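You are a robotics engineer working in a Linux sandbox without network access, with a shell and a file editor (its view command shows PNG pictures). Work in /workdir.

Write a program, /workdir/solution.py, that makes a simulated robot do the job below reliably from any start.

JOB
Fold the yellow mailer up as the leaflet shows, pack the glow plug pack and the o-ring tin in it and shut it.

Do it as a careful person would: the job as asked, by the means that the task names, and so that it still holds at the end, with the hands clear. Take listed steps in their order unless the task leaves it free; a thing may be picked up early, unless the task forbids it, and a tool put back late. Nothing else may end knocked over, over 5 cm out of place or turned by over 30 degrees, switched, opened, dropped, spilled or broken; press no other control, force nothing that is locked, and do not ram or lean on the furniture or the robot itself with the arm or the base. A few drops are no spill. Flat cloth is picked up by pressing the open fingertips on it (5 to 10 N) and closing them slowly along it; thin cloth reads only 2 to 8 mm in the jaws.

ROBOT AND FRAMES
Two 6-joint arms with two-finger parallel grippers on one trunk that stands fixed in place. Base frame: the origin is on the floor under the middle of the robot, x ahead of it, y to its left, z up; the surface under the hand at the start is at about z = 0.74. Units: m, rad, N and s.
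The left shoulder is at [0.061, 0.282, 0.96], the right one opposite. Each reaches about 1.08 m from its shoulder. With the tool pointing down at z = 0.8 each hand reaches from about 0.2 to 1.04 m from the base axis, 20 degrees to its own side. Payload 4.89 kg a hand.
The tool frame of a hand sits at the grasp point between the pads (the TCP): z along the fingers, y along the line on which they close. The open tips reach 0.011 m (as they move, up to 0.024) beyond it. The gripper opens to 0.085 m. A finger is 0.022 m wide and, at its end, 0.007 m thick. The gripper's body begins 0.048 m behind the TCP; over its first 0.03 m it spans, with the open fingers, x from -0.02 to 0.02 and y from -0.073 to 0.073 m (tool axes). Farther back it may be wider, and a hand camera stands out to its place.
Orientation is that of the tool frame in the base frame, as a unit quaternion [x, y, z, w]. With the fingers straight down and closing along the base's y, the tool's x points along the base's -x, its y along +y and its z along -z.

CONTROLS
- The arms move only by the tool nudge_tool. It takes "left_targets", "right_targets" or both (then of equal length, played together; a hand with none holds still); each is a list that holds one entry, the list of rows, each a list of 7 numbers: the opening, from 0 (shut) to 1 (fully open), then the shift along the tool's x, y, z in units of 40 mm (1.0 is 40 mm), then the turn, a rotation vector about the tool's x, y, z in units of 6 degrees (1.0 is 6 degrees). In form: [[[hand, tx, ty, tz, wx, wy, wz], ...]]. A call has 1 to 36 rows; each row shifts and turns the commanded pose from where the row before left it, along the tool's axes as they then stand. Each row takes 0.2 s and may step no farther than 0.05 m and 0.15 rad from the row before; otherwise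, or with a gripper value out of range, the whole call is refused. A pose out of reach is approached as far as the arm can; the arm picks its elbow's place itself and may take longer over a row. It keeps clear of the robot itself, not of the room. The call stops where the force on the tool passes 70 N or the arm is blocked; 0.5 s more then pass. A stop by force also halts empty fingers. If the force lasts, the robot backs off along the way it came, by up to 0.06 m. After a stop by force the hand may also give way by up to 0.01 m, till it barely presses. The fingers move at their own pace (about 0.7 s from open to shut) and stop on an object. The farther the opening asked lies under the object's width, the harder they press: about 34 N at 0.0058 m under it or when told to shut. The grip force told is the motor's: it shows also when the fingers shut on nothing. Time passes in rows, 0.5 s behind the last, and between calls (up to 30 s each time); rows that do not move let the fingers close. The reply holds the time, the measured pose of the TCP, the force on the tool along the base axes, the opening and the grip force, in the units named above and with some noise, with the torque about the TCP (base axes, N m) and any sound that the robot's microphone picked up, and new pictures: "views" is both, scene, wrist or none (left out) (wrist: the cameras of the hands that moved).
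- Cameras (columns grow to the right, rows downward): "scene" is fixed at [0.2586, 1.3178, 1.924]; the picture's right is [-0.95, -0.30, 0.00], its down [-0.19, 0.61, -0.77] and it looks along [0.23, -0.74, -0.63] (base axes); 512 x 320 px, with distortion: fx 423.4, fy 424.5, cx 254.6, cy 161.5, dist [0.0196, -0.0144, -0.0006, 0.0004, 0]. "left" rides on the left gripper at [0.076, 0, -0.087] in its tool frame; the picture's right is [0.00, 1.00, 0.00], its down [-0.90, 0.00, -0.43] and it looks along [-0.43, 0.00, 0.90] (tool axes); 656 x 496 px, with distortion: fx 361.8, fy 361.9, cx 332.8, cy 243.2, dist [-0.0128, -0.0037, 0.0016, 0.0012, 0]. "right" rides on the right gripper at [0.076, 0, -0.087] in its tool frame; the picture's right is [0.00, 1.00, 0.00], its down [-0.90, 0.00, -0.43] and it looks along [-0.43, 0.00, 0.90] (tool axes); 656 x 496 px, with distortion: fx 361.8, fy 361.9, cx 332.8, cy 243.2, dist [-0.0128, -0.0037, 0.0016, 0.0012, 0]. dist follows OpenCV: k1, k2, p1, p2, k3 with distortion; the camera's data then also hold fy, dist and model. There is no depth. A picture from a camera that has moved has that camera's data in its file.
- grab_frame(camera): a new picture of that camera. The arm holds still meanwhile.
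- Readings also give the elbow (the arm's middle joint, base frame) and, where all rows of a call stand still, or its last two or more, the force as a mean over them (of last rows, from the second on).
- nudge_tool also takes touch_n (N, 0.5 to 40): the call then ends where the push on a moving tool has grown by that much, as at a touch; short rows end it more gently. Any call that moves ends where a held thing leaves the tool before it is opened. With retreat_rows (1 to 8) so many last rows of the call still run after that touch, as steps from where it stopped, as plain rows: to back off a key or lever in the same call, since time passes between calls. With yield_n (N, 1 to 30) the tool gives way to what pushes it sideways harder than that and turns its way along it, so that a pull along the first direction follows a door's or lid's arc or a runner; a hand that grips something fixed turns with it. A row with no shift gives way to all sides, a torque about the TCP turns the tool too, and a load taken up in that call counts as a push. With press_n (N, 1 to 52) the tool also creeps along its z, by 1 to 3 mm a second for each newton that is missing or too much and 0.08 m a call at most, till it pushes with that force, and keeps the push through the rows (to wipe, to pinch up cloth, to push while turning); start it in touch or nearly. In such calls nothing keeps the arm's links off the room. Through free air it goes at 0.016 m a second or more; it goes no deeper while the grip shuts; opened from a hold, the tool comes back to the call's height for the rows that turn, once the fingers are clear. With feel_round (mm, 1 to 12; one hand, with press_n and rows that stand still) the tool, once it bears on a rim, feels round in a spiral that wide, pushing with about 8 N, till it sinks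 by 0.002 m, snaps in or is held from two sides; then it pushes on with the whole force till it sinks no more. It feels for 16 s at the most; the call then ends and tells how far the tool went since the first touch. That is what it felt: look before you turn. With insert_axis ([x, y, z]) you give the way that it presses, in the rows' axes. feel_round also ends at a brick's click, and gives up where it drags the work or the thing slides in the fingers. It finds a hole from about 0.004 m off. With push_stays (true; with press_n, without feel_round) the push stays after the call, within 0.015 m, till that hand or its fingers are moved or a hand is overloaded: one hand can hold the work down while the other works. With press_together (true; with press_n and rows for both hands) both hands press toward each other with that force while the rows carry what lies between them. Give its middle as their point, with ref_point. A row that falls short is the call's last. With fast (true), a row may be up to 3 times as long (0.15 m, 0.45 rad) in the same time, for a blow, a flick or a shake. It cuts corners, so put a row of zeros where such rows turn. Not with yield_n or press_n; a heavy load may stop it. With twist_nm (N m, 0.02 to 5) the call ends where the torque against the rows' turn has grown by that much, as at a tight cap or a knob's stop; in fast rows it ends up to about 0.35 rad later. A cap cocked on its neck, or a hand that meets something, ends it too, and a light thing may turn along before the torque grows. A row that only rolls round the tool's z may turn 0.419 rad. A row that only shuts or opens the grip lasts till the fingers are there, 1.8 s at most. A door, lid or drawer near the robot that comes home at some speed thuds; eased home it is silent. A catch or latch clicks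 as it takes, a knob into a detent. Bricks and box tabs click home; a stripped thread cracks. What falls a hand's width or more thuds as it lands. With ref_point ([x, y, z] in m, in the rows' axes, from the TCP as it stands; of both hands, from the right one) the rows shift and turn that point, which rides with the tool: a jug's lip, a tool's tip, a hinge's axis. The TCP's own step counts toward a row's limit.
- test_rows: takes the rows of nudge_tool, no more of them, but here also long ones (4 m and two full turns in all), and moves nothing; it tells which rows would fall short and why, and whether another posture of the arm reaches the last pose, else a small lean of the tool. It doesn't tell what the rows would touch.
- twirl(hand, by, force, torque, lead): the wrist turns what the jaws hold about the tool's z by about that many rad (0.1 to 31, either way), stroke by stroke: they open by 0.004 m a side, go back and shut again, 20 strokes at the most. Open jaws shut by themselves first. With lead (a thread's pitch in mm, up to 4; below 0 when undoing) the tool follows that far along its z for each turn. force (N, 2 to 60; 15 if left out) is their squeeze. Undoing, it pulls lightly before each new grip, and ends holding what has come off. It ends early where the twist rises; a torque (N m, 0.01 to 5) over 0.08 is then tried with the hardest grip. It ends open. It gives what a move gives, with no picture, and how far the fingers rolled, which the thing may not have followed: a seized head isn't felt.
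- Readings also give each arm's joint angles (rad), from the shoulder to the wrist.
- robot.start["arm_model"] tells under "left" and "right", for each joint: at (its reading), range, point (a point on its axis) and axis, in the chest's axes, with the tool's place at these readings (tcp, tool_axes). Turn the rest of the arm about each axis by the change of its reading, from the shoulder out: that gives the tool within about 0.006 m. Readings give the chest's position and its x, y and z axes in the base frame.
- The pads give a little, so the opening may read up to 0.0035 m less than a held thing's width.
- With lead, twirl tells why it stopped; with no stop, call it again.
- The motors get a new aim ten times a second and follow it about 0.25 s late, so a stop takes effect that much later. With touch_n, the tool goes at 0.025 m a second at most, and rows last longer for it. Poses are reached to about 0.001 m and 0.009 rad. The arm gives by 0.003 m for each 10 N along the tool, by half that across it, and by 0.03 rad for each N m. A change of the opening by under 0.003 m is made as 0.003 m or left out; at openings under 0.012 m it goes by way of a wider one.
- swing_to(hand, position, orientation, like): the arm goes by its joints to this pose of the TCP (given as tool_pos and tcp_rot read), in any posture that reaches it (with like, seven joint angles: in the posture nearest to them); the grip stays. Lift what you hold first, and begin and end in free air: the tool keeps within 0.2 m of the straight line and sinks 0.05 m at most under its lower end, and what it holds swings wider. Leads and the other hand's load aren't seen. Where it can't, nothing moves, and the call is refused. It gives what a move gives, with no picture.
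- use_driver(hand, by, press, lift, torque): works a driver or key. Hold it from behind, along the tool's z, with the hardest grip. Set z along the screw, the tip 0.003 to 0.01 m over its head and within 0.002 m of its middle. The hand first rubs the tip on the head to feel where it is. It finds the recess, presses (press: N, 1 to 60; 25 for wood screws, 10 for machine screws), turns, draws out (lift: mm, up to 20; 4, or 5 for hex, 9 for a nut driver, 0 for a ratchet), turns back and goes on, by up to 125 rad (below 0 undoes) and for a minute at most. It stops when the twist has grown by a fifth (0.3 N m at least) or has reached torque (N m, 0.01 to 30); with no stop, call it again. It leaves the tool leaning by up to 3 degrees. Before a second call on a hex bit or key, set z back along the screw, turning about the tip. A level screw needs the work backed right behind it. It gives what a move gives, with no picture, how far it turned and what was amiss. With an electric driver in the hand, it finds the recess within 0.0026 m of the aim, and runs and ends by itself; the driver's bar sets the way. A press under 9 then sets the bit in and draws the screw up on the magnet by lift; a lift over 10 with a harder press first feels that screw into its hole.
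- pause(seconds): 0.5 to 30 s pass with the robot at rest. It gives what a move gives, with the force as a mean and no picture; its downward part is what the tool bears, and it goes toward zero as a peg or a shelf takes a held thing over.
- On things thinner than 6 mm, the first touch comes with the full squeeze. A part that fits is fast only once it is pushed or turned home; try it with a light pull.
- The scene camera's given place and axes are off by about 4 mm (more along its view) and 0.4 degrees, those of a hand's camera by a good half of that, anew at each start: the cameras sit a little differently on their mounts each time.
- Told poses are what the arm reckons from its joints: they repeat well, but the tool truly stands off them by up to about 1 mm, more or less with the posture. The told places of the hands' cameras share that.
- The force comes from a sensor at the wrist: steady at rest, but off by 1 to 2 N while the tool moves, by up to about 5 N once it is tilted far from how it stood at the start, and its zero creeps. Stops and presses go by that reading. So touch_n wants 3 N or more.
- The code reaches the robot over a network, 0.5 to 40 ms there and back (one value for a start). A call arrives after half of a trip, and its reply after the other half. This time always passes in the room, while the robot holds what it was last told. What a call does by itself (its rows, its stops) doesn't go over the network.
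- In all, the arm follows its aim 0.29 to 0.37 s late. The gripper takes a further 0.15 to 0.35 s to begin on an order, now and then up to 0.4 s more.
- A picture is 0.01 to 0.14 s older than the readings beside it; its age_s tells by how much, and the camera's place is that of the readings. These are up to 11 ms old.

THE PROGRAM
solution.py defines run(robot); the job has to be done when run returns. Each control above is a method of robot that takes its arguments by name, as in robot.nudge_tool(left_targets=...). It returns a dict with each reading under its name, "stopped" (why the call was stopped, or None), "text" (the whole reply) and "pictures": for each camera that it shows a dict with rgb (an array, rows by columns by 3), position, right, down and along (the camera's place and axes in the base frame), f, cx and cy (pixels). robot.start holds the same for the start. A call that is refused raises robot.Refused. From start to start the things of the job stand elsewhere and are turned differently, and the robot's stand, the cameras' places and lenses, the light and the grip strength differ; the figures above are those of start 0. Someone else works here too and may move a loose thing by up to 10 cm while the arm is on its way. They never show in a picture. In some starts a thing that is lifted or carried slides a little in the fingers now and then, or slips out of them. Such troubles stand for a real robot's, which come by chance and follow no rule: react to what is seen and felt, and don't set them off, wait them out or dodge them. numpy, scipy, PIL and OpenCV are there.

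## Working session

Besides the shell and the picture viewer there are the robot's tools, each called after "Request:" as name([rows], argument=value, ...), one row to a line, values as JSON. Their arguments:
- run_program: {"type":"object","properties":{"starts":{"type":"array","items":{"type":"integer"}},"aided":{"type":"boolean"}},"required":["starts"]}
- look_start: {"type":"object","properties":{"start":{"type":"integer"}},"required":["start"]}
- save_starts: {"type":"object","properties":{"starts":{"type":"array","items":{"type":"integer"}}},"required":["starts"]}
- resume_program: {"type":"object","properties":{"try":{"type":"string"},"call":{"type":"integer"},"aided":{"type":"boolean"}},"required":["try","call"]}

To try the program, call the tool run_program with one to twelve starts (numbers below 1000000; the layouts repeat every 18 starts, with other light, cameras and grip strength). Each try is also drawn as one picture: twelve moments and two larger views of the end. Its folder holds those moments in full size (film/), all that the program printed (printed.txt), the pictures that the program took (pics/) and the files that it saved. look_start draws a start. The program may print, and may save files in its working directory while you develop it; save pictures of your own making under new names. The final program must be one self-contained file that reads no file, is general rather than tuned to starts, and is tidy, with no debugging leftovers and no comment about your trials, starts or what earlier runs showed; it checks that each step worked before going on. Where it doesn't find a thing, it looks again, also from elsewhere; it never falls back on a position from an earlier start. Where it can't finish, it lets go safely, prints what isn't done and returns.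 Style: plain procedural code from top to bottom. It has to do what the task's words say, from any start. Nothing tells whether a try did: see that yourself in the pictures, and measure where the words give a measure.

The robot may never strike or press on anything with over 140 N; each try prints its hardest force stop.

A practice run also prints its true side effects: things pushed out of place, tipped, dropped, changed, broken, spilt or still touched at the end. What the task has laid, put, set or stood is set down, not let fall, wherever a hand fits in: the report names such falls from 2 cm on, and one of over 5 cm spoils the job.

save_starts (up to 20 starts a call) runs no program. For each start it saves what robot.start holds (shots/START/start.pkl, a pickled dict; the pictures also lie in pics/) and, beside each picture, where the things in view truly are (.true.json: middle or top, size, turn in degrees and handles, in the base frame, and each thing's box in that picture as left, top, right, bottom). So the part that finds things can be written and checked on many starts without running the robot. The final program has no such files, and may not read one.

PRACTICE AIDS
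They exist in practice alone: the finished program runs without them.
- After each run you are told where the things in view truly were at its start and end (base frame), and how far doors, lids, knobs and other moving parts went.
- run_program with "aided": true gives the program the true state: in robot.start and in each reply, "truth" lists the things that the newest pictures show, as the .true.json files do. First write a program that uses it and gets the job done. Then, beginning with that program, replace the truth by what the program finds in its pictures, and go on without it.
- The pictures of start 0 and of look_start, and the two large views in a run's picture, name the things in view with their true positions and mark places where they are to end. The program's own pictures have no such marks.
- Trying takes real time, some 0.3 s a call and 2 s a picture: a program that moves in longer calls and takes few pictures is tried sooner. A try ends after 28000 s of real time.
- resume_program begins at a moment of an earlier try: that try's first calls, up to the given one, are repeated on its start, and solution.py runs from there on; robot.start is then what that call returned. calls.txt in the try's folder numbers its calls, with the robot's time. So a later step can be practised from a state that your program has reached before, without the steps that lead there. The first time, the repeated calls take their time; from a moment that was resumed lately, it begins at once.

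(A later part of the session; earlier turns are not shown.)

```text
truly, at the end (base frame, m): yellow mailer left wall top middle [0.565, 0.085, 0.8], turned to 93.6 degrees (shut 90.0, open 0.0); yellow mailer right wall top middle [0.567, -0.075, 0.8], turned to 93.5 degrees (shut 90.0, open 0.0); yellow mailer left outer wall middle [0.565, 0.089, 0.771], turned to 89.5 degrees (shut 90.0, open 0.0); yellow mailer right outer wall middle [0.567, -0.078, 0.771], turned to 89.5 degrees (shut 90.0, open 0.0); yellow mailer left lid wing middle [0.567, 0.077, 0.777], turned to 89.0 degrees (shut 90.0, open 0.0); yellow mailer right lid wing middle [0.568, -0.067, 0.777], turned to 89.0 degrees (shut 90.0, open 0.0); yellow mailer left inner wall middle [0.565, 0.081, 0.771], turned to 85.7 degrees (shut 90.0, open 0.0); yellow mailer right inner wall middle [0.567, -0.071, 0.771], turned to 85.8 degrees (shut 90.0, open 0.0); yellow mailer lid middle [0.567, 0.005, 0.798], turned to 91.5 degrees (shut 90.0, open 0.0); yellow mailer front wall middle [0.514, 0.004, 0.771], turned to 89.3 degrees (shut 90.0, open 0.0); yellow mailer tuck flap middle [0.517, 0.004, 0.77], turned to 88.0 degrees (shut 90.0, open 0.0); yellow mailer back wall middle [0.617, 0.006, 0.771], turned to 91.1 degrees (shut 90.0, open 0.0)
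truly, parts that move: yellow mailer left front ear turns from 90 (shut) to 0 (open) degrees: -0 at the start, -8.1 to 145.4 on the way, 89.4 at the end; yellow mailer left inner wall turns from 90 (shut) to 0 (open) degrees: -0 at the start, -0 to 107.7 on the way, 85.7 at the end; yellow mailer left wall top turns from 90 (shut) to 0 (open) degrees: -0 at the start, -0 to 94.9 on the way, 93.6 at the end; yellow mailer left outer wall turns from 90 (shut) to 0 (open) degrees: -0 at the start, -0 to 90.4 on the way, 89.5 at the end; yellow mailer right inner wall turns from 90 (shut) to 0 (open) degrees: -0 at the start, -0 to 109.6 on the way, 85.8 at the end; yellow mailer right wall top turns from 90 (shut) to 0 (open) degrees: -0 at the start, -0 to 98.9 on the way, 93.5 at the end; yellow mailer front wall turns from 90 (shut) to 0 (open) degrees: 0 at the start, -2.7 to 138.7 on the way, 89.3 at the end; yellow mailer right outer wall turns from 90 (shut) to 0 (open) degrees: -0 at the start, -0 to 90.4 on the way, 89.5 at the end
The mailer is folded, packed and shut.

start 130: the program ran to its end; ended at 650 s after 321 calls; force stops 0; side effects: none; picture: runs/059_start130/film.png
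truly, at the start (base frame, m): yellow mailer middle [0.61, 0.107, 0.741], turned -71.0 degrees; glow plug pack middle [0.666, 0.419, 0.748], turned -97.0 degrees; yellow mailer inside top [0.614, 0.108, 0.743], turned -71.0 degrees; o-ring tin middle [0.603, -0.162, 0.748], turned 78.0 degrees; yellow mailer left inner wall middle [0.553, 0.275, 0.741], turned to -0.0 degrees (shut 90.0, open 0.0); yellow mailer left wall top middle [0.563, 0.245, 0.741], turned to -0.0 degrees (shut 90.0, open 0.0); yellow mailer left back ear middle [0.652, 0.23, 0.741], turned to 0.0 degrees (shut 90.0, open 0.0); yellow mailer left lid wing middle [0.732, 0.247, 0.741], turned to 0.0 degrees (shut 90.0, open 0.0); yellow mailer right front ear middle [0.568, -0.016, 0.741], turned to -0.0 degrees (shut 90.0, open 0.0); yellow mailer left outer wall middle [0.574, 0.214, 0.741], turned to -0.0 degrees (shut 90.0, open 0.0); yellow mailer right inner wall middle [0.668, -0.061, 0.741], turned to -0.0 degrees (shut 90.0, open 0.0); yellow mailer right wall top middle [0.658, -0.031, 0.741], turned to -0.0 degrees (shut 90.0, open 0.0); yellow mailer right outer wall middle [0.647, 0.0, 0.741], turned to -0.0 degrees (shut 90.0, open 0.0); yellow mailer left front ear middle [0.502, 0.178, 0.741], turned to -0.0 degrees (shut 90.0, open 0.0); yellow mailer front wall middle [0.534, 0.081, 0.741], turned to 0.0 degrees (shut 90.0, open 0.0); yellow mailer back wall middle [0.687, 0.133, 0.741], turned to -0.0 degrees (shut 90.0, open 0.0)
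truly, at the end (base frame, m): yellow mailer left wall top middle [0.564, 0.084, 0.8], turned to 93.3 degrees (shut 90.0, open 0.0); yellow mailer right wall top middle [0.561, -0.076, 0.8], turned to 93.4 degrees (shut 90.0, open 0.0); yellow mailer left outer wall middle [0.564, 0.088, 0.771], turned to 89.5 degrees (shut 90.0, open 0.0); yellow mailer right outer wall middle [0.561, -0.079, 0.771], turned to 89.5 degrees (shut 90.0, open 0.0); yellow mailer left lid wing middle [0.565, 0.076, 0.777], turned to 88.9 degrees (shut 90.0, open 0.0); yellow mailer right lid wing middle [0.562, -0.068, 0.777], turned to 88.9 degrees (shut 90.0, open 0.0); yellow mailer left inner wall middle [0.564, 0.08, 0.771], turned to 85.9 degrees (shut 90.0, open 0.0); yellow mailer right inner wall middle [0.561, -0.072, 0.771], turned to 85.9 degrees (shut 90.0, open 0.0); yellow mailer lid middle [0.563, 0.004, 0.799], turned to 91.0 degrees (shut 90.0, open 0.0); yellow mailer front wall middle [0.511, 0.005, 0.771], turned to 89.4 degrees (shut 90.0, open 0.0); yellow mailer tuck flap middle [0.514, 0.005, 0.771], turned to 88.5 degrees (shut 90.0, open 0.0); yellow mailer back wall middle [0.613, 0.003, 0.771], turned to 91.0 degrees (shut 90.0, open 0.0)
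truly, parts that move: yellow mailer left inner wall turns from 90 (shut) to 0 (open) degrees: -0 at the start, -0 to 108.9 on the way, 85.9 at the end; yellow mailer left wall top turns from 90 (shut) to 0 (open) degrees: -0 at the start, -0 to 94.7 on the way, 93.3 at the end; yellow mailer left back ear turns from 90 (shut) to 0 (open) degrees: 0 at the start, -2.4 to 146.9 on the way, 89.5 at the end; yellow mailer left lid wing turns from 90 (shut) to 0 (open) degrees: 0 at the start, 0 to 149.4 on the way, 88.9 at the end; yellow mailer right front ear turns from 90 (shut) to 0 (open) degrees: -0 at the start, -4.6 to 146.8 on the way, 89.4 at the end; yellow mailer left outer wall turns from 90 (shut) to 0 (open) degrees: -0 at the start, -0 to 90.4 on the way, 89.5 at the end; yellow mailer right inner wall turns from 90 (shut) to 0 (open) degrees: -0 at the start, -0 to 108.7 on the way, 85.9 at the end; yellow mailer right wall top turns from 90 (shut) to 0 (open) degrees: -0 at the start, -0 to 98.9 on the way, 93.4 at the end
The mailer is folded, packed and shut.

start 131: the program ran to its end; ended at 654 s after 327 calls; force stops 0; side effects: none; picture: runs/059_start131/film.png
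truly, at the start (base frame, m): yellow mailer middle [0.752, -0.023, 0.741], turned -56.0 degrees; glow plug pack middle [0.845, 0.436, 0.748], turned 34.0 degrees; yellow mailer inside top [0.756, -0.021, 0.743], turned -56.0 degrees; o-ring tin middle [0.734, -0.261, 0.748], turned 47.0 degrees; yellow mailer right front ear middle [0.745, -0.153, 0.741], turned to -0.0 degrees (shut 90.0, open 0.0); yellow mailer front wall middle [0.686, -0.069, 0.741], turned to 0.0 degrees (shut 90.0, open 0.0); yellow mailer right outer wall middle [0.816, -0.116, 0.741], turned to -0.0 degrees (shut 90.0, open 0.0); yellow mailer right wall top middle [0.835, -0.143, 0.741], turned to -0.0 degrees (shut 90.0, open 0.0); yellow mailer left front ear middle [0.629, 0.016, 0.741], turned to -0.0 degrees (shut 90.0, open 0.0); yellow mailer right inner wall middle [0.853, -0.17, 0.741], turned to -0.0 degrees (shut 90.0, open 0.0); yellow mailer left inner wall middle [0.652, 0.123, 0.741], turned to -0.0 degrees (shut 90.0, open 0.0); yellow mailer left wall top middle [0.67, 0.097, 0.741], turned to -0.0 degrees (shut 90.0, open 0.0); yellow mailer left outer wall middle [0.688, 0.07, 0.741], turned to -0.0 degrees (shut 90.0, open 0.0); yellow mailer left back ear middle [0.76, 0.106, 0.741], turned to 0.0 degrees (shut 90.0, open 0.0); yellow mailer right back ear middle [0.876, -0.063, 0.741], turned to 0.0 degrees (shut 90.0, open 0.0); yellow mailer back wall middle [0.819, 0.023, 0.741], turned to -0.0 degrees (shut 90.0, open 0.0)
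truly, at the end (base frame, m): yellow mailer left wall top middle [0.657, 0.082, 0.8], turned to 92.2 degrees (shut 90.0, open 0.0); yellow mailer right wall top middle [0.669, -0.078, 0.8], turned to 94.2 degrees (shut 90.0, open 0.0); yellow mailer left outer wall middle [0.657, 0.086, 0.771], turned to 89.5 degrees (shut 90.0, open 0.0); yellow mailer left lid wing middle [0.659, 0.074, 0.777], turned to 88.9 degrees (shut 90.0, open 0.0); yellow mailer right lid wing middle [0.669, -0.07, 0.777], turned to 88.9 degrees (shut 90.0, open 0.0); yellow mailer right outer wall middle [0.669, -0.081, 0.771], turned to 89.6 degrees (shut 90.0, open 0.0); yellow mailer left inner wall middle [0.658, 0.078, 0.772], turned to 87.1 degrees (shut 90.0, open 0.0); yellow mailer right inner wall middle [0.668, -0.074, 0.771], turned to 85.1 degrees (shut 90.0, open 0.0); yellow mailer lid middle [0.663, 0.002, 0.799], turned to 90.7 degrees (shut 90.0, open 0.0); yellow mailer tuck flap middle [0.614, -0.001, 0.771], turned to 88.9 degrees (shut 90.0, open 0.0); yellow mailer front wall middle [0.611, -0.001, 0.771], turned to 89.3 degrees (shut 90.0, open 0.0); yellow mailer back wall middle [0.714, 0.006, 0.771], turned to 91.1 degrees (shut 90.0, open 0.0)
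truly, parts that move: yellow mailer right front ear turns from 90 (shut) to 0 (open) degrees: -0 at the start, -10 to 146.7 on the way, 89.4 at the end; yellow mailer front wall turns from 90 (shut) to 0 (open) degrees: 0 at the start, -2.5 to 139.6 on the way, 89.3 at the end; yellow mailer right outer wall turns from 90 (shut) to 0 (open) degrees: -0 at the start, -0 to 90.4 on the way, 89.6 at the end; yellow mailer right wall top turns from 90 (shut) to 0 (open) degrees: -0 at the start, -0 to 98.8 on the way, 94.2 at the end; yellow mailer left front ear turns from 90 (shut) to 0 (open) degrees: -0 at the start, -10 to 146.9 on the way, 89.4 at the end; yellow mailer right inner wall turns from 90 (shut) to 0 (open) degrees: -0 at the start, -0 to 105.1 on the way, 85.1 at the end; yellow mailer left inner wall turns from 90 (shut) to 0 (open) degrees: -0 at the start, -0 to 112 on the way, 87.1 at the end; yellow mailer left wall top turns from 90 (shut) to 0 (open) degrees: -0 at the start, -0 to 94.6 on the way, 92.2 at the end
The mailer is folded, packed and shut.

start 132: the program ran to its end; ended at 653 s after 322 calls; force stops 0; side effects: none; picture: runs/059_start132/film.png
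truly, at the start (base frame, m): yellow mailer middle [0.767, -0.021, 0.741], turned 172.0 degrees; glow plug pack middle [0.697, 0.412, 0.748], turned -169.0 degrees; yellow mailer inside top [0.766, -0.025, 0.743], turned 172.0 degrees; o-ring tin middle [0.779, -0.341, 0.748], turned 34.0 degrees; yellow mailer right front ear middle [0.676, 0.072, 0.741], turned to -0.0 degrees (shut 90.0, open 0.0); yellow mailer tuck flap middle [0.734, -0.254, 0.741], turned to -0.0 degrees (shut 90.0, open 0.0); yellow mailer right lid wing middle [0.652, -0.167, 0.741], turned to 0.0 degrees (shut 90.0, open 0.0); yellow mailer front wall middle [0.778, 0.059, 0.741], turned to 0.0 degrees (shut 90.0, open 0.0); yellow mailer right inner wall middle [0.591, 0.004, 0.741], turned to -0.0 degrees (shut 90.0, open 0.0); yellow mailer right wall top middle [0.622, -0.001, 0.741], turned to -0.0 degrees (shut 90.0, open 0.0); yellow mailer lid middle [0.745, -0.18, 0.741], turned to -0.0 degrees (shut 90.0, open 0.0); yellow mailer right outer wall middle [0.655, -0.005, 0.741], turned to -0.0 degrees (shut 90.0, open 0.0); yellow mailer right back ear middle [0.654, -0.085, 0.741], turned to 0.0 degrees (shut 90.0, open 0.0); yellow mailer left lid wing middle [0.837, -0.193, 0.741], turned to 0.0 degrees (shut 90.0, open 0.0); yellow mailer back wall middle [0.756, -0.101, 0.741], turned to -0.0 degrees (shut 90.0, open 0.0); yellow mailer left front ear middle [0.879, 0.044, 0.741], turned to -0.0 degrees (shut 90.0, open 0.0)
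truly, at the end (base frame, m): yellow mailer left wall top middle [0.613, 0.083, 0.8], turned to 92.7 degrees (shut 90.0, open 0.0); yellow mailer right wall top middle [0.617, -0.077, 0.8], turned to 94.6 degrees (shut 90.0, open 0.0); yellow mailer right front ear middle [0.587, -0.078, 0.77], turned to 89.4 degrees (shut 90.0, open 0.0); yellow mailer left outer wall middle [0.613, 0.086, 0.771], turned to 89.5 degrees (shut 90.0, open 0.0); yellow mailer right outer wall middle [0.617, -0.081, 0.771], turned to 89.6 degrees (shut 90.0, open 0.0); yellow mailer left lid wing middle [0.615, 0.075, 0.777], turned to 89.0 degrees (shut 90.0, open 0.0); yellow mailer right lid wing middle [0.618, -0.069, 0.777], turned to 89.0 degrees (shut 90.0, open 0.0); yellow mailer left inner wall middle [0.613, 0.079, 0.772], turned to 86.6 degrees (shut 90.0, open 0.0); yellow mailer right inner wall middle [0.617, -0.073, 0.771], turned to 84.7 degrees (shut 90.0, open 0.0); yellow mailer lid middle [0.615, 0.003, 0.798], turned to 91.5 degrees (shut 90.0, open 0.0); yellow mailer front wall middle [0.563, 0.002, 0.771], turned to 89.3 degrees (shut 90.0, open 0.0); yellow mailer tuck flap middle [0.566, 0.002, 0.77], turned to 88.1 degrees (shut 90.0, open 0.0); yellow mailer back wall middle [0.666, 0.004, 0.771], turned to 91.1 degrees (shut 90.0, open 0.0)
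truly, parts that move: yellow mailer right front ear turns from 90 (shut) to 0 (open) degrees: -0 at the start, -7.2 to 146.2 on the way, 89.4 at the end; yellow mailer tuck flap turns from 90 (shut) to 0 (open) degrees: -0 at the start, -0 to 119.1 on the way, 88.1 at the end; yellow mailer right lid wing turns from 90 (shut) to 0 (open) degrees: 0 at the start, 0 to 148 on the way, 89 at the end; yellow mailer front wall turns from 90 (shut) to 0 (open) degrees: 0 at the start, -2.7 to 138.3 on the way, 89.3 at the end; yellow mailer right inner wall turns from 90 (shut) to 0 (open) degrees: -0 at the start, -0 to 108.5 on the way, 84.7 at the end; yellow mailer right wall top turns from 90 (shut) to 0 (open) degrees: -0 at the start, -0 to 98.9 on the way, 94.6 at the end; yellow mailer lid turns from 90 (shut) to 0 (open) degrees: -0 at the start, -6.1 to 91.5 on the way, 91.5 at the end; yellow mailer right outer wall turns from 90 (shut) to 0 (open) degrees: -0 at the start, -0 to 90.4 on the way, 89.6 at the end
The mailer is folded, packed and shut.

start 133: the program ran to its end; ended at 684 s after 334 calls; force stops 0; side effects: none; picture: runs/059_start133/film.png
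truly, at the start (base frame, m): yellow mailer middle [0.611, 0.102, 0.741], turned -101.0 degrees; glow plug pack middle [0.716, 0.431, 0.748], turned -72.0 degrees; yellow mailer inside top [0.615, 0.101, 0.743], turned -101.0 degrees; o-ring tin middle [0.728, -0.199, 0.748], turned 113.0 degrees; yellow mailer left inner wall middle [0.646, 0.276, 0.741], turned to -0.0 degrees (shut 90.0, open 0.0); yellow mailer left wall top middle [0.64, 0.245, 0.741], turned to -0.0 degrees (shut 90.0, open 0.0); yellow mailer right inner wall middle [0.576, -0.073, 0.741], turned to -0.0 degrees (shut 90.0, open 0.0); yellow mailer right wall top middle [0.583, -0.041, 0.741], turned to -0.0 degrees (shut 90.0, open 0.0); yellow mailer left outer wall middle [0.633, 0.213, 0.741], turned to -0.0 degrees (shut 90.0, open 0.0); yellow mailer left front ear middle [0.553, 0.218, 0.741], turned to -0.0 degrees (shut 90.0, open 0.0); yellow mailer right outer wall middle [0.589, -0.009, 0.741], turned to -0.0 degrees (shut 90.0, open 0.0); yellow mailer right front ear middle [0.513, 0.017, 0.741], turned to -0.0 degrees (shut 90.0, open 0.0); yellow mailer left back ear middle [0.709, 0.187, 0.741], turned to 0.0 degrees (shut 90.0, open 0.0); yellow mailer right back ear middle [0.669, -0.014, 0.741], turned to 0.0 degrees (shut 90.0, open 0.0); yellow mailer right lid wing middle [0.75, -0.021, 0.741], turned to 0.0 degrees (shut 90.0, open 0.0); yellow mailer left lid wing middle [0.787, 0.162, 0.741], turned to 0.0 degrees (shut 90.0, open 0.0)
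truly, at the end (base frame, m): yellow mailer right wall top middle [0.561, -0.074, 0.8], turned to 94.6 degrees (shut 90.0, open 0.0); yellow mailer left wall top middle [0.564, 0.086, 0.8], turned to 91.2 degrees (shut 90.0, open 0.0); yellow mailer right lid wing middle [0.562, -0.067, 0.778], turned to 89.1 degrees (shut 90.0, open 0.0); yellow mailer right outer wall middle [0.56, -0.078, 0.771], turned to 89.6 degrees (shut 90.0, open 0.0); yellow mailer left lid wing middle [0.564, 0.078, 0.778], turned to 88.9 degrees (shut 90.0, open 0.0); yellow mailer left outer wall middle [0.564, 0.089, 0.771], turned to 89.5 degrees (shut 90.0, open 0.0); yellow mailer right inner wall middle [0.561, -0.071, 0.771], turned to 84.7 degrees (shut 90.0, open 0.0); yellow mailer left inner wall middle [0.564, 0.082, 0.772], turned to 88.1 degrees (shut 90.0, open 0.0); yellow mailer lid middle [0.563, 0.006, 0.799], turned to 90.6 degrees (shut 90.0, open 0.0); yellow mailer tuck flap middle [0.513, 0.007, 0.772], turned to 89.0 degrees (shut 90.0, open 0.0); yellow mailer front wall middle [0.51, 0.007, 0.771], turned to 89.3 degrees (shut 90.0, open 0.0); yellow mailer back wall middle [0.613, 0.005, 0.771], turned to 91.1 degrees (shut 90.0, open 0.0)
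truly, parts that move: yellow mailer left inner wall turns from 90 (shut) to 0 (open) degrees: -0 at the start, -0 to 131.2 on the way, 88.1 at the end; yellow mailer left wall top turns from 90 (shut) to 0 (open) degrees: -0 at the start, -0 to 94.5 on the way, 91.2 at the end; yellow mailer right inner wall turns from 90 (shut) to 0 (open) degrees: -0 at the start, -0 to 109.2 on the way, 84.7 at the end; yellow mailer right wall top turns from 90 (shut) to 0 (open) degrees: -0 at the start, -0 to 98.9 on the way, 94.6 at the end; yellow mailer left outer wall turns from 90 (shut) to 0 (open) degrees: -0 at the start, -0 to 90.5 on the way, 89.5 at the end; yellow mailer left front ear turns from 90 (shut) to 0 (open) degrees: -0 at the start, -6.6 to 148.6 on the way, 89.4 at the end; yellow mailer right outer wall turns from 90 (shut) to 0 (open) degrees: -0 at the start, -0 to 90.4 on the way, 89.6 at the end; yellow mailer right front ear turns from 90 (shut) to 0 (open) degrees: -0 at the start, -6.6 to 144.7 on the way, 89.4 at the end
The mailer is folded, packed and shut.

start 134: the program ran to its end; ended at 690 s after 334 calls; force stops 0; side effects: none; picture: runs/059_start134/film.png
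truly, at the start (base frame, m): yellow mailer middle [0.603, -0.12, 0.741], turned -95.0 degrees; glow plug pack middle [0.822, 0.185, 0.748], turned -43.0 degrees; yellow mailer inside top [0.607, -0.12, 0.743], turned -95.0 degrees; o-ring tin middle [0.73, -0.316, 0.748], turned -41.0 degrees; yellow mailer right inner wall middle [0.587, -0.297, 0.741], turned to -0.0 degrees (shut 90.0, open 0.0); yellow mailer right wall top middle [0.59, -0.265, 0.741], turned to -0.0 degrees (shut 90.0, open 0.0); yellow mailer left inner wall middle [0.62, 0.057, 0.741], turned to -0.0 degrees (shut 90.0, open 0.0); yellow mailer right outer wall middle [0.593, -0.232, 0.741], turned to -0.0 degrees (shut 90.0, open 0.0); yellow mailer right back ear middle [0.673, -0.229, 0.741], turned to 0.0 degrees (shut 90.0, open 0.0); yellow mailer left wall top middle [0.617, 0.025, 0.741], turned to -0.0 degrees (shut 90.0, open 0.0); yellow mailer right front ear middle [0.515, -0.214, 0.741], turned to -0.0 degrees (shut 90.0, open 0.0); yellow mailer left outer wall middle [0.614, -0.007, 0.741], turned to -0.0 degrees (shut 90.0, open 0.0); yellow mailer right lid wing middle [0.755, -0.228, 0.741], turned to 0.0 degrees (shut 90.0, open 0.0); yellow mailer left front ear middle [0.534, -0.01, 0.741], turned to -0.0 degrees (shut 90.0, open 0.0); yellow mailer back wall middle [0.684, -0.127, 0.741], turned to -0.0 degrees (shut 90.0, open 0.0); yellow mailer left back ear middle [0.692, -0.025, 0.741], turned to 0.0 degrees (shut 90.0, open 0.0)
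truly, at the end (base frame, m): yellow mailer left wall top middle [0.561, 0.084, 0.8], turned to 93.3 degrees (shut 90.0, open 0.0); yellow mailer right wall top middle [0.559, -0.077, 0.8], turned to 94.5 degrees (shut 90.0, open 0.0); yellow mailer left outer wall middle [0.561, 0.087, 0.771], turned to 89.5 degrees (shut 90.0, open 0.0); yellow mailer left lid wing middle [0.563, 0.076, 0.777], turned to 89.0 degrees (shut 90.0, open 0.0); yellow mailer right outer wall middle [0.559, -0.08, 0.771], turned to 89.6 degrees (shut 90.0, open 0.0); yellow mailer right lid wing middle [0.561, -0.069, 0.777], turned to 89.0 degrees (shut 90.0, open 0.0); yellow mailer left inner wall middle [0.561, 0.08, 0.771], turned to 86.0 degrees (shut 90.0, open 0.0); yellow mailer right inner wall middle [0.559, -0.073, 0.771], turned to 84.8 degrees (shut 90.0, open 0.0); yellow mailer lid middle [0.561, 0.003, 0.798], turned to 91.5 degrees (shut 90.0, open 0.0); yellow mailer front wall middle [0.509, 0.004, 0.771], turned to 89.3 degrees (shut 90.0, open 0.0); yellow mailer tuck flap middle [0.512, 0.004, 0.77], turned to 88.0 degrees (shut 90.0, open 0.0); yellow mailer back wall middle [0.611, 0.003, 0.771], turned to 91.1 degrees (shut 90.0, open 0.0)
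truly, parts that move: yellow mailer right inner wall turns from 90 (shut) to 0 (open) degrees: -0 at the start, -0 to 106.1 on the way, 84.8 at the end; yellow mailer right wall top turns from 90 (shut) to 0 (open) degrees: -0 at the start, -0 to 99.2 on the way, 94.5 at the end; yellow mailer left inner wall turns from 90 (shut) to 0 (open) degrees: -0 at the start, -0 to 108.5 on the way, 86 at the end; yellow mailer right outer wall turns from 90 (shut) to 0 (open) degrees: -0 at the start, -0 to 90.4 on the way, 89.6 at the end; yellow mailer right back ear turns from 90 (shut) to 0 (open) degrees: 0 at the start, -2.6 to 144.3 on the way, 89.5 at the end; yellow mailer left wall top turns from 90 (shut) to 0 (open) degrees: -0 at the start, -0 to 94.7 on the way, 93.3 at the end; yellow mailer right front ear turns from 90 (shut) to 0 (open) degrees: -0 at the start, -5.7 to 145.1 on the way, 89.4 at the end; yellow mailer left outer wall turns from 90 (shut) to 0 (open) degrees: -0 at the start, -0 to 90.4 on the way, 89.5 at the end
The mailer is folded, packed and shut.

start 138: the program ran to its end; ended at 694 s after 349 calls; force stops 0; side effects: none; picture: runs/059_start138/film.png
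truly, at the start (base frame, m): yellow mailer middle [0.615, 0.136, 0.741], turned -170.0 degrees; glow plug pack middle [0.583, 0.387, 0.748], turned -159.0 degrees; yellow mailer inside top [0.616, 0.132, 0.743], turned -170.0 degrees; o-ring tin middle [0.73, -0.175, 0.748], turned -130.0 degrees; yellow mailer tuck flap middle [0.657, -0.096, 0.741], turned to -0.0 degrees (shut 90.0, open 0.0); yellow mailer lid middle [0.644, -0.022, 0.741], turned to -0.0 degrees (shut 90.0, open 0.0); yellow mailer right lid wing middle [0.552, -0.039, 0.741], turned to 0.0 degrees (shut 90.0, open 0.0); yellow mailer right front ear middle [0.5, 0.196, 0.741], turned to -0.0 degrees (shut 90.0, open 0.0); yellow mailer front wall middle [0.6, 0.215, 0.741], turned to 0.0 degrees (shut 90.0, open 0.0); yellow mailer left lid wing middle [0.736, -0.005, 0.741], turned to 0.0 degrees (shut 90.0, open 0.0); yellow mailer back wall middle [0.629, 0.056, 0.741], turned to -0.0 degrees (shut 90.0, open 0.0); yellow mailer right outer wall middle [0.504, 0.116, 0.741], turned to -0.0 degrees (shut 90.0, open 0.0); yellow mailer right back ear middle [0.528, 0.039, 0.741], turned to 0.0 degrees (shut 90.0, open 0.0); yellow mailer right wall top middle [0.471, 0.11, 0.741], turned to -0.0 degrees (shut 90.0, open 0.0); yellow mailer left front ear middle [0.701, 0.233, 0.741], turned to -0.0 degrees (shut 90.0, open 0.0); yellow mailer right inner wall middle [0.44, 0.104, 0.741], turned to -0.0 degrees (shut 90.0, open 0.0)
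truly, at the end (base frame, m): yellow mailer right wall top middle [0.56, -0.076, 0.8], turned to 94.5 degrees (shut 90.0, open 0.0); yellow mailer left wall top middle [0.556, 0.084, 0.8], turned to 93.5 degrees (shut 90.0, open 0.0); yellow mailer right lid wing middle [0.56, -0.069, 0.778], turned to 88.9 degrees (shut 90.0, open 0.0); yellow mailer right outer wall middle [0.56, -0.08, 0.771], turned to 89.6 degrees (shut 90.0, open 0.0); yellow mailer left lid wing middle [0.557, 0.076, 0.778], turned to 88.9 degrees (shut 90.0, open 0.0); yellow mailer left outer wall middle [0.556, 0.087, 0.771], turned to 89.5 degrees (shut 90.0, open 0.0); yellow mailer right inner wall middle [0.559, -0.073, 0.771], turned to 84.8 degrees (shut 90.0, open 0.0); yellow mailer left inner wall middle [0.556, 0.08, 0.771], turned to 85.8 degrees (shut 90.0, open 0.0); yellow mailer lid middle [0.558, 0.004, 0.799], turned to 90.3 degrees (shut 90.0, open 0.0); yellow mailer tuck flap middle [0.509, 0.003, 0.772], turned to 89.3 degrees (shut 90.0, open 0.0); yellow mailer front wall middle [0.506, 0.003, 0.771], turned to 89.3 degrees (shut 90.0, open 0.0); yellow mailer back wall middle [0.609, 0.005, 0.771], turned to 91.0 degrees (shut 90.0, open 0.0)
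truly, parts that move: yellow mailer tuck flap turns from 90 (shut) to 0 (open) degrees: -0 at the start, -0 to 117.2 on the way, 89.3 at the end; yellow mailer lid turns from 90 (shut) to 0 (open) degrees: -0 at the start, -4.7 to 90.3 on the way, 90.3 at the end; yellow mailer right lid wing turns from 90 (shut) to 0 (open) degrees: 0 at the start, 0 to 149.4 on the way, 88.9 at the end; yellow mailer right front ear turns from 90 (shut) to 0 (open) degrees: -0 at the start, -11.1 to 145.8 on the way, 89.4 at the end; yellow mailer front wall turns from 90 (shut) to 0 (open) degrees: 0 at the start, -2.5 to 140.1 on the way, 89.3 at the end; yellow mailer left lid wing turns from 90 (shut) to 0 (open) degrees: 0 at the start, 0 to 148.1 on the way, 88.9 at the end; yellow mailer back wall turns from 90 (shut) to 0 (open) degrees: -0 at the start, -0.1 to 135.4 on the way, 91 at the end; yellow mailer right outer wall turns from 90 (shut) to 0 (open) degrees: -0 at the start, -0 to 90.4 on the way, 89.6 at the end
The mailer is folded, packed and shut.
```

```bash
cd /workdir && ls runs/059_start128 runs/059_start128/pics | head -120; head -c 600 runs/059_start128/calls.txt; echo; awk '{print substr($0,1,150)}' runs/059_start128/calls.txt | sed -n 235,430p | cut -c1-110 | head -200
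```

```text
runs/059_start128:
calls.txt
film
film.png
pics
printed.txt
solution.py

runs/059_start128/pics:
000_left.json
000_left.png
000_right.json
000_right.png
000_scene.json
000_scene.png
002_left.json
002_left.png
003_right.json
003_right.png
005_left.json
005_left.png
006_right.json
006_right.png
009_left.json
009_left.png
010_right.json
010_right.png
013_left.json
013_left.png
014_right.json
014_right.png
016_left.json
016_left.png
017_right.json
017_right.png
020_left.json
020_left.png
021_right.json
021_right.png
023_left.json
023_left.png
024_right.json
024_right.png
028_left.json
028_left.png
030_left.json
030_left.png
044_right.json
044_right.png
046_right.json
046_right.png
058_left.json
058_left.png
059_right.json
059_right.png
062_left.json
062_left.png
063_right.json
063_right.png
074_left.json
074_left.png
075_right.json
075_right.png
085_left.json
085_left.png
086_right.json
086_right.png
096_left.json
096_left.png
097_right.json
097_right.png
100_left.json
100_left.png
101_right.json
101_right.png
103_left.json
103_left.png
104_right.json
104_right.png
107_left.json
107_left.png
108_right.json
108_right.png
136_left.json
136_left.png
137_right.json
137_right.png
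157_left.json
157_left.png
158_right.json
158_right.png
181_left.json
181_left.png
182_right.json
182_right.png
204_left.json
204_left.png
205_right.json
205_right.png
242_left.json
242_left.png
243_right.json
243_right.png
280_left.json
280_left.png
281_right.json
281_right.png
284_left.json
284_left.png
286_left.json
286_left.png
299_left.json
299_left.png
300_right.json
300_right.png
302_left.json
302_left.png
305_right.json
305_right.png
309_left.json
1 1.7 s nudge_tool
2 1.7 s grab_frame
3 1.7 s grab_frame
4 3.0 s nudge_tool
5 3.0 s grab_frame
6 3.1 s grab_frame
7 7.0 s nudge_tool
8 7.0 s grab_frame
9 7.0 s grab_frame
10 12.9 s nudge_tool
11 12.9 s grab_frame
12 12.9 s grab_frame
13 16.4 s nudge_tool
14 16.4 s grab_frame
15 16.5 s grab_frame
16 19.0 s nudge_tool
17 19.0 s grab_frame
18 19.0 s grab_frame
19 20.6 s nudge_tool
20 20.6 s grab_frame
21 20.6 s grab_frame
22 23.2 s nudge_tool
23 25.3 s nudge_tool
24 25.3 s grab_frame
25 26.8 s nudge_tool
26 26.8 s grab_frame
27 28.4 s nudge_tool
28 30.2 s nudge_tool
29 32.3 s nudge_tool
30 33.5 s
235 459.2 s nudge_tool
236 461.2 s nudge_tool
237 462.7 s nudge_tool
238 464.9 s nudge_tool
239 464.9 s grab_frame
240 464.9 s grab_frame
241 468.2 s nudge_tool
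242 469.4 s nudge_tool
243 469.5 s grab_frame
244 471.0 s nudge_tool
245 471.0 s grab_frame
246 472.6 s nudge_tool
247 474.4 s nudge_tool
248 476.4 s nudge_tool
249 477.7 s nudge_tool
250 483.0 s nudge_tool
251 484.9 s nudge_tool
252 485.8 s nudge_tool
253 487.6 s nudge_tool
254 489.8 s nudge_tool
255 491.1 s nudge_tool
256 495.4 s nudge_tool
257 495.4 s grab_frame
258 495.4 s grab_frame
259 498.0 s nudge_tool
260 498.0 s grab_frame
261 500.5 s nudge_tool
262 505.4 s nudge_tool
263 505.4 s grab_frame
264 510.3 s nudge_tool
265 512.5 s nudge_tool
266 512.5 s grab_frame
267 512.5 s grab_frame
268 515.6 s nudge_tool
269 517.7 s nudge_tool
270 517.7 s grab_frame
271 519.2 s nudge_tool
272 519.2 s grab_frame
273 520.8 s nudge_tool
274 522.6 s nudge_tool
275 524.7 s nudge_tool
276 526.0 s nudge_tool
277 527.2 s nudge_tool
278 530.5 s nudge_tool
279 534.1 s nudge_tool
280 536.0 s nudge_tool
281 539.3 s nudge_tool
282 541.9 s nudge_tool
283 541.9 s grab_frame
284 542.0 s grab_frame
285 544.5 s nudge_tool
286 544.5 s grab_frame
287 547.0 s nudge_tool
288 549.1 s nudge_tool
289 550.4 s nudge_tool
290 550.4 s grab_frame
291 551.9 s nudge_tool
292 551.9 s grab_frame
293 553.5 s nudge_tool
294 555.3 s nudge_tool
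295 557.4 s nudge_tool
296 558.6 s nudge_tool
297 560.9 s nudge_tool
298 563.1 s nudge_tool
299 564.0 s nudge_tool
300 565.9 s nudge_tool
301 567.1 s nudge_tool
302 568.4 s nudge_tool
303 570.3 s nudge_tool
304 570.3 s grab_frame
305 570.3 s grab_frame
306 573.1 s nudge_tool
307 573.1 s grab_frame
308 575.6 s nudge_tool
309 580.5 s nudge_tool
310 580.5 s grab_frame
311 585.4 s nudge_tool
312 587.5 s nudge_tool
313 587.5 s grab_frame
314 587.5 s grab_frame
315 588.8 s nudge_tool
316 590.9 s nudge_tool
317 590.9 s grab_frame
318 592.4 s nudge_tool
319 592.4 s grab_frame
320 594.0 s nudge_tool
321 595.6 s nudge_tool
322 596.5 s nudge_tool
323 598.3 s nudge_tool
324 599.6 s nudge_tool
325 601.3 s nudge_tool
326 603.4 s nudge_tool
327 603.4 s grab_frame
328 603.4 s grab_frame
329 606.0 s nudge_tool
330 606.0 s grab_frame
331 608.5 s nudge_tool
332 613.4 s nudge_tool
333 613.4 s grab_frame
334 618.3 s nudge_tool
335 620.4 s nudge_tool
336 620.4 s grab_frame
337 620.4 s grab_frame
338 621.8 s nudge_tool
339 623.9 s nudge_tool
340 623.9 s grab_frame
341 625.4 s nudge_tool
342 625.4 s grab_frame
343 626.9 s nudge_tool
344 628.5 s nudge_tool
345 629.4 s nudge_tool
346 631.2 s nudge_tool
347 632.5 s nudge_tool
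348 634.2 s nudge_tool
349 636.3 s nudge_tool
350 636.3 s grab_frame
351 636.3 s grab_frame
352 639.0 s nudge_tool
353 639.0 s grab_frame
354 641.5 s nudge_tool
355 646.4 s nudge_tool
356 646.4 s grab_frame
357 651.3 s nudge_tool
358 653.4 s nudge_tool
359 653.4 s grab_frame
360 653.4 s grab_frame
361 654.8 s nudge_tool
362 656.8 s nudge_tool
363 656.8 s grab_frame
364 658.3 s nudge_tool
365 658.3 s grab_frame
366 659.9 s nudge_tool
367 661.5 s nudge_tool
368 662.4 s nudge_tool
369 664.1 s nudge_tool
370 665.4 s nudge_tool
371 667.0 s nudge_tool
372 669.1 s nudge_tool
373 669.1 s grab_frame
374 669.2 s grab_frame
375 671.7 s nudge_tool
376 671.7 s grab_frame
377 674.2 s nudge_tool
378 679.1 s nudge_tool
379 679.1 s grab_frame
380 684.0 s nudge_tool
381 686.1 s nudge_tool
382 686.1 s grab_frame
383 686.1 s grab_frame
384 687.4 s nudge_tool
385 689.5 s nudge_tool
386 689.5 s grab_frame
387 691.0 s nudge_tool
388 691.0 s grab_frame
389 692.6 s nudge_tool
390 694.2 s nudge_tool
391 695.1 s nudge_tool
392 696.9 s nudge_tool
393 698.2 s nudge_tool
394 699.9 s nudge_tool
395 702.0 s nudge_tool
396 702.0 s grab_frame
397 702.0 s grab_frame
398 704.5 s nudge_tool
399 704.5 s grab_frame
400 707.0 s nudge_tool
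401 712.0 s nudge_tool
402 712.0 s grab_frame
403 716.9 s nudge_tool
404 719.0 s nudge_tool
405 719.0 s grab_frame
406 719.0 s grab_frame
407 720.4 s nudge_tool
408 722.4 s nudge_tool
409 722.4 s grab_frame
410 723.9 s nudge_tool
411 723.9 s grab_frame
412 725.5 s nudge_tool
413 727.1 s nudge_tool
414 728.0 s nudge_tool
415 729.7 s nudge_tool
416 731.0 s nudge_tool
417 732.6 s nudge_tool
418 734.7 s nudge_tool
419 734.7 s grab_frame
420 734.7 s grab_frame
421 737.3 s nudge_tool
422 737.3 s grab_frame
423 739.9 s nudge_tool
424 744.8 s nudge_tool
425 744.8 s grab_frame
426 749.7 s nudge_tool
```

View /workdir/runs/059_start128/film.png

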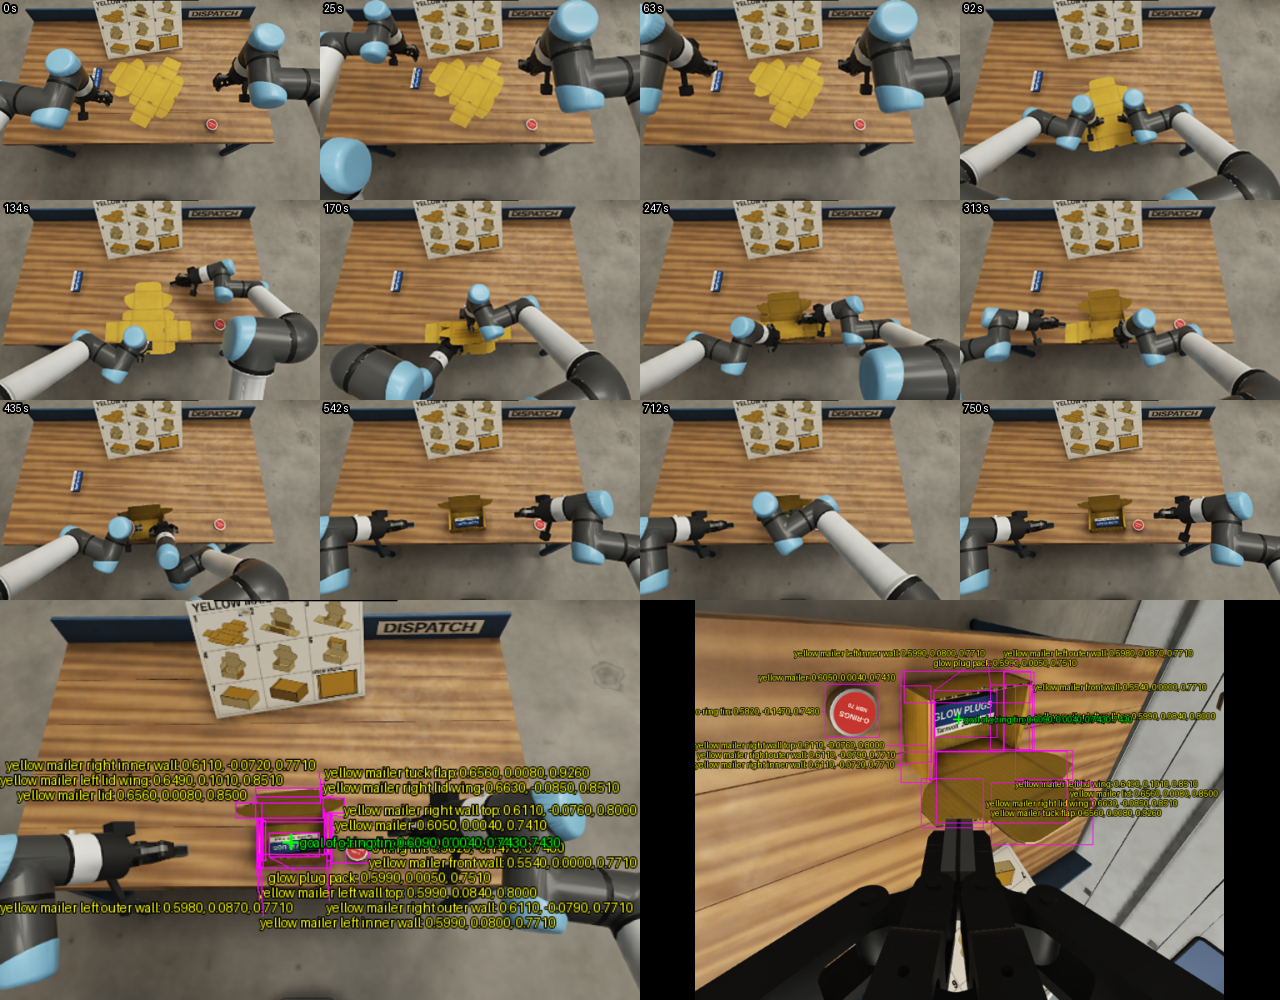

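```bash
cd /workdir && cat dev.py; echo ------; cat t1.py; echo ------; ls; ls runs/059_start128/pics | grep png | tail -50 | tr '\n' ' '
```

```text
# ---- development aids
np.set_printoptions(suppress=True, precision=1)
NAMES = {'front wall': 'front', 'back wall': 'back', 'lid': 'lid', 'tuck flap': 'flap'}
for sd, n in ((-1, 'left'), (1, 'right')):
    NAMES.update({f'{n} front ear': ('front ear', sd), f'{n} back ear': ('back ear', sd), f'{n} lid wing': ('wing', sd),
                  f'{n} outer wall': ('wall', sd), f'{n} wall top': ('top', sd), f'{n} inner wall': ('inner', sd)})


def note(st):
    S['calls'] = S.get('calls', 0) + 1
    if st.get('truth'):
        S['T'] = {t['name'].replace('yellow mailer ', ''): t for t in st['truth']}
        S['ALL'] = {**S.get('ALL', {}), **S['T']}
    if 'left_tool_pos' in st and 'origin' in S:
        import json, sys
        f, names = sys._getframe(1), []
        while f and f.f_code.co_name != 'run':
            if f.f_code.co_name not in ('call', 'play', 'move', 'go', '<lambda>', 'fold', '<listcomp>'): names.append(f'{f.f_code.co_name}:{f.f_lineno}')
            f = f.f_back
        T = S.get('T', {}); m = T.get('yellow mailer')
        row = dict(n=S['calls'], at=names, t=st['clock'], ang={short(k): T[n]['now'] for n, k in NAMES.items() if n in T},
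                   box=m and [1000 * m['centre'][0], 1000 * m['centre'][1], m['yaw'], m['tilt']],
                   items={n: [*T[n]['centre'], T[n]['yaw'], T[n]['tilt']] for n in ITEMS if n in T})
        for h in HANDS:
            w = to_way(1000 * np.array(st[h + '_tool_pos']), Rotation.from_quat(st[h + '_tcp_rot']).as_matrix(), S['gap'][h])
            row[h] = dict(w=list(w), F=list(S['axes'].T @ st[h + '_contact_force']), width=1000 * st[h + '_width'], q=list(st[h + '_joint angles']))
        with open('trace.jsonl', 'a') as f: print(json.dumps(row), file=f)
    if st.get('stopped') and 'as was asked' not in st['stopped'] and ('left the tool' not in st['stopped'] or S['carrying']): say('stopped:', st['stopped'][:90])
    if st.get('heard'): say('heard', st['heard'])


def say(*a):
    with open('log.txt', 'a') as f: print(f"[{S.get('calls', 0)}]", *a, file=f)


def short(k):
    return k if isinstance(k, str) else 'lr'[k[1] > 0] + ''.join(w[0] for w in k[0].split()) + k[0][1] * (k[0][0] == 'w')


def show(tag, *hs):
    T = S.get('T', {})
    say(tag, *[f"{h[0]}:{np.round(where(h)[:3]).astype(int)} F{force(h)} w{width(h):.1f}" for h in hs],
        *[f"{short(k)}={T[n]['now']:.0f}" for n, k in NAMES.items() if n in T and 1.5 < abs(T[n]['now']) and abs(T[n]['now'] - 90) > 3])


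def keep(tag, shots):
    import pickle
    S['kept'] = S.get('kept', 0) + 1
    small = [dict(hand=s['hand'], pic={**s['pic'], 'rgb': cv2.imencode('.png', s['pic']['rgb'])[1]}) for s in shots]
    pickle.dump(dict(tag=tag, shots=small, truth=S.get('ALL', {}), est=S['est'], call=S['calls']), open(f"k{S['kept']:02d}_{tag.replace(' ', '_')}.pkl", 'wb'))


def compare(tag, parts=()):
    A, e = S.get('ALL', {}), S['est']
    m = A.get('yellow mailer')
    true = {k: A[n]['now'] for n, k in NAMES.items() if n in A}
    say(f"{tag} {e['x']:.0f} {e['y']:.0f} {e['yaw']:.0f}", *[f"{short(k)}={e[k]:.0f}/{true.get(k, -1):.0f}" for k in parts],
        np.array([e['x'] - 1000 * m['centre'][0], e['y'] - 1000 * m['centre'][1], wrap(e['yaw'] - m['yaw']), e['z'] - 740]) if m else '')
------

def run(robot):
    st = robot.start
    S.update(robot=robot, reply=st, est=first_estimate(), items={}, clicks=0, carrying=False)
    h, holder = 'left', 'right'
    S.update(told={k: measured(k) for k in HANDS}, gap={k: 8.0 if k == h else 0.0 for k in HANDS})
    note(st)
    m = S['T'].get('yellow mailer')
    set_frame(1000 * m['centre'][0], 1000 * m['centre'][1], m['yaw'])
    S['told'][h] = S['told'][h][0] + [0, 0, 9 - where(h)[2]], S['told'][h][1]
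    def tell(tag):
        T = S['T']
        say(tag, np.round(where(h)[:3], 1), np.round(aim(h)[:3], 1), force(h), round(width(h), 1),
            [T.get(f'{h} {n}', {}).get('now') for n in ('outer wall', 'wall top', 'inner wall')])
    tell('start')
    w = moved(aim(h), (0.5, 0, 0)); w[6] = 13
    move({h: [w] * 5 + [moved(w, (0, 0, -6))] * 2, holder: [aim(holder)] * 7}, step=1.5)
    tell('seated')
    let_go(h, 36)
    tell('off')
    let_go(holder, 36)
    tell('end')
------
__pycache__
cmp1.py
core.py
dev.py
final_v1.py
final_v2.py
final_v3.py
lib0.py
lib1.py
main.py
mk.sh
mont.py
old
ops.py
ops_old.py
pics
rs.py
runs
see.py
shots
sm.py
solution.py
start0
t1.py
tmp
tools.py
tr.py
tr2.py
315_left.png 327_left.png 328_right.png 330_left.png 334_right.png 336_right.png 348_left.png 349_right.png 352_left.png 355_right.png 358_left.png 359_right.png 362_right.png 364_right.png 373_left.png 374_right.png 376_left.png 379_right.png 382_left.png 383_right.png 386_right.png 388_right.png 397_left.png 398_right.png 400_left.png 403_right.png 406_left.png 407_right.png 410_right.png 412_right.png 420_left.png 421_right.png 424_left.png 427_right.png 430_left.png 431_right.png 434_right.png 436_right.png 444_left.png 445_right.png 447_left.png 451_right.png 454_left.png 455_right.png 458_right.png 460_right.png 468_left.png 469_right.png 471_left.png 474_right.png 
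```

```bash
cd /workdir && python -c "
from PIL import Image
n=['300_right','299_left','349_right','364_right']
im=Image.new('RGB',(1312,992))
for i,k in enumerate(n): im.paste(Image.open(f'runs/059_start128/pics/{k}.png'),((i%2)*656,(i//2)*496))
im.resize((984,744)).save('tmp/m128.png')
"; grep -n '#dev' core.py see.py ops.py main.py; for s in 108 114; do ls -d runs/*_start$s; done; for d in runs/059_start*; do echo -n "$d "; python - <<E
import re
L=[l.split()[3] for l in open('$d/calls.txt')]
s=''.join('g' if x=='grab_frame' else '.' for x in L)
print(''.join('D' if len(m)==2 else 's' for m in re.findall('g+',s)))
E
done
```

```text
core.py:125:    note(reply)  #dev
core.py:178:                say('astray', h, round(astray))  #dev
see.py:24:        pic=picture, rgb=rgb,  #dev
ops.py:21:    keep('lost', shots)  #dev
ops.py:38:        keep('calibrate', shots)  #dev
ops.py:41:            compare(f'calibrated {agree:.2f}')  #dev
ops.py:43:        say('calibration failed', agree)  #dev
ops.py:54:        keep('look', shots)  #dev
ops.py:57:            say('wide look', agree)  #dev
ops.py:68:            compare(f'look {agree:.2f}', parts)  #dev
ops.py:101:        keep('item', shots)  #dev
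ops.py:110:    say(name, place, f'grip {width(h):.1f}', S['reply'][h + '_gripper_force'])  #dev
ops.py:155:        keep('table', shots)  #dev
ops.py:156:        compare('table')  #dev
ops.py:182:                say('slip', slip)  #dev
ops.py:203:    show('down', h)  #dev
ops.py:220:        keep('inside', shots)  #dev
ops.py:223:        say(name, 'inside', None if place is None else in_frame(place))  #dev
ops.py:255:            say('slip', slip)  #dev
ops.py:302:            say('slip', slip)  #dev
ops.py:306:            compare('dragged')  #dev
ops.py:329:    show(f'crease {angle}', 'right')  #dev
ops.py:401:    show('swung', h)  #dev
ops.py:528:        show('pinch', h, holder)  #dev
ops.py:534:        show('pressed', h)  #dev
ops.py:538:            show('seated', h)  #dev
ops.py:575:    show('bent', 'left', 'right')  #dev
ops.py:615:        show('squeezed', 'left', 'right')  #dev
ops.py:617:        show('lid', 'left', 'right')  #dev
ops.py:622:        show('lid', 'left')  #dev
ops.py:628:    show('shut', 'left')  #dev
main.py:15:            say('slip', slip)  #dev
main.py:41:    keep('edge', shots)  #dev
main.py:44:    say('edge', round(S['edge'], 1), round(S['square'], 1))  #dev
runs/052_start108
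runs/053_start114
runs/059_start124 DDDDDDDssssDDDDDDDDDDDDDssDssDssDssDssDsssDsDDDD
runs/059_start125 DDDDDDDssDDDDDDDDDDDDDDDDssDsssDsDDDD
runs/059_start126 DDDDDDDssDDDDDDDDDDDDDssDsssDsDDDD
runs/059_start127 DDDDDDDssssDDDDDDDDDDDDDssDsssDsDDDD
runs/059_start128 DDDDDDDssssDDDDDDDDDDDDDDssDssDssDsssDssDssDssDssDssDssDssDssDssDssDss
runs/059_start129 DDDDDDDssDDDDDDDDDDDDDssDsssssDsDDDD
runs/059_start130 DDDDDDDssDDDDDDDDDDDDDssDsssDsDDDD
runs/059_start131 DDDDDDDssDDDDDDDDDDDDDssDsssDsDDDD
runs/059_start132 DDDDDDDDDDDDDDDDDDDDssDsssDsDDDD
runs/059_start133 DDDDDDDssDDDDDDDDDDDDDssDsssDsDDDD
runs/059_start134 DDDDDDDssssDDDDDDDDDDDDDssDsssDsDDDD
runs/059_start138 DDDDDDDssDDssDDDDDDDDDDDDDDssDsssDsDDDD
```

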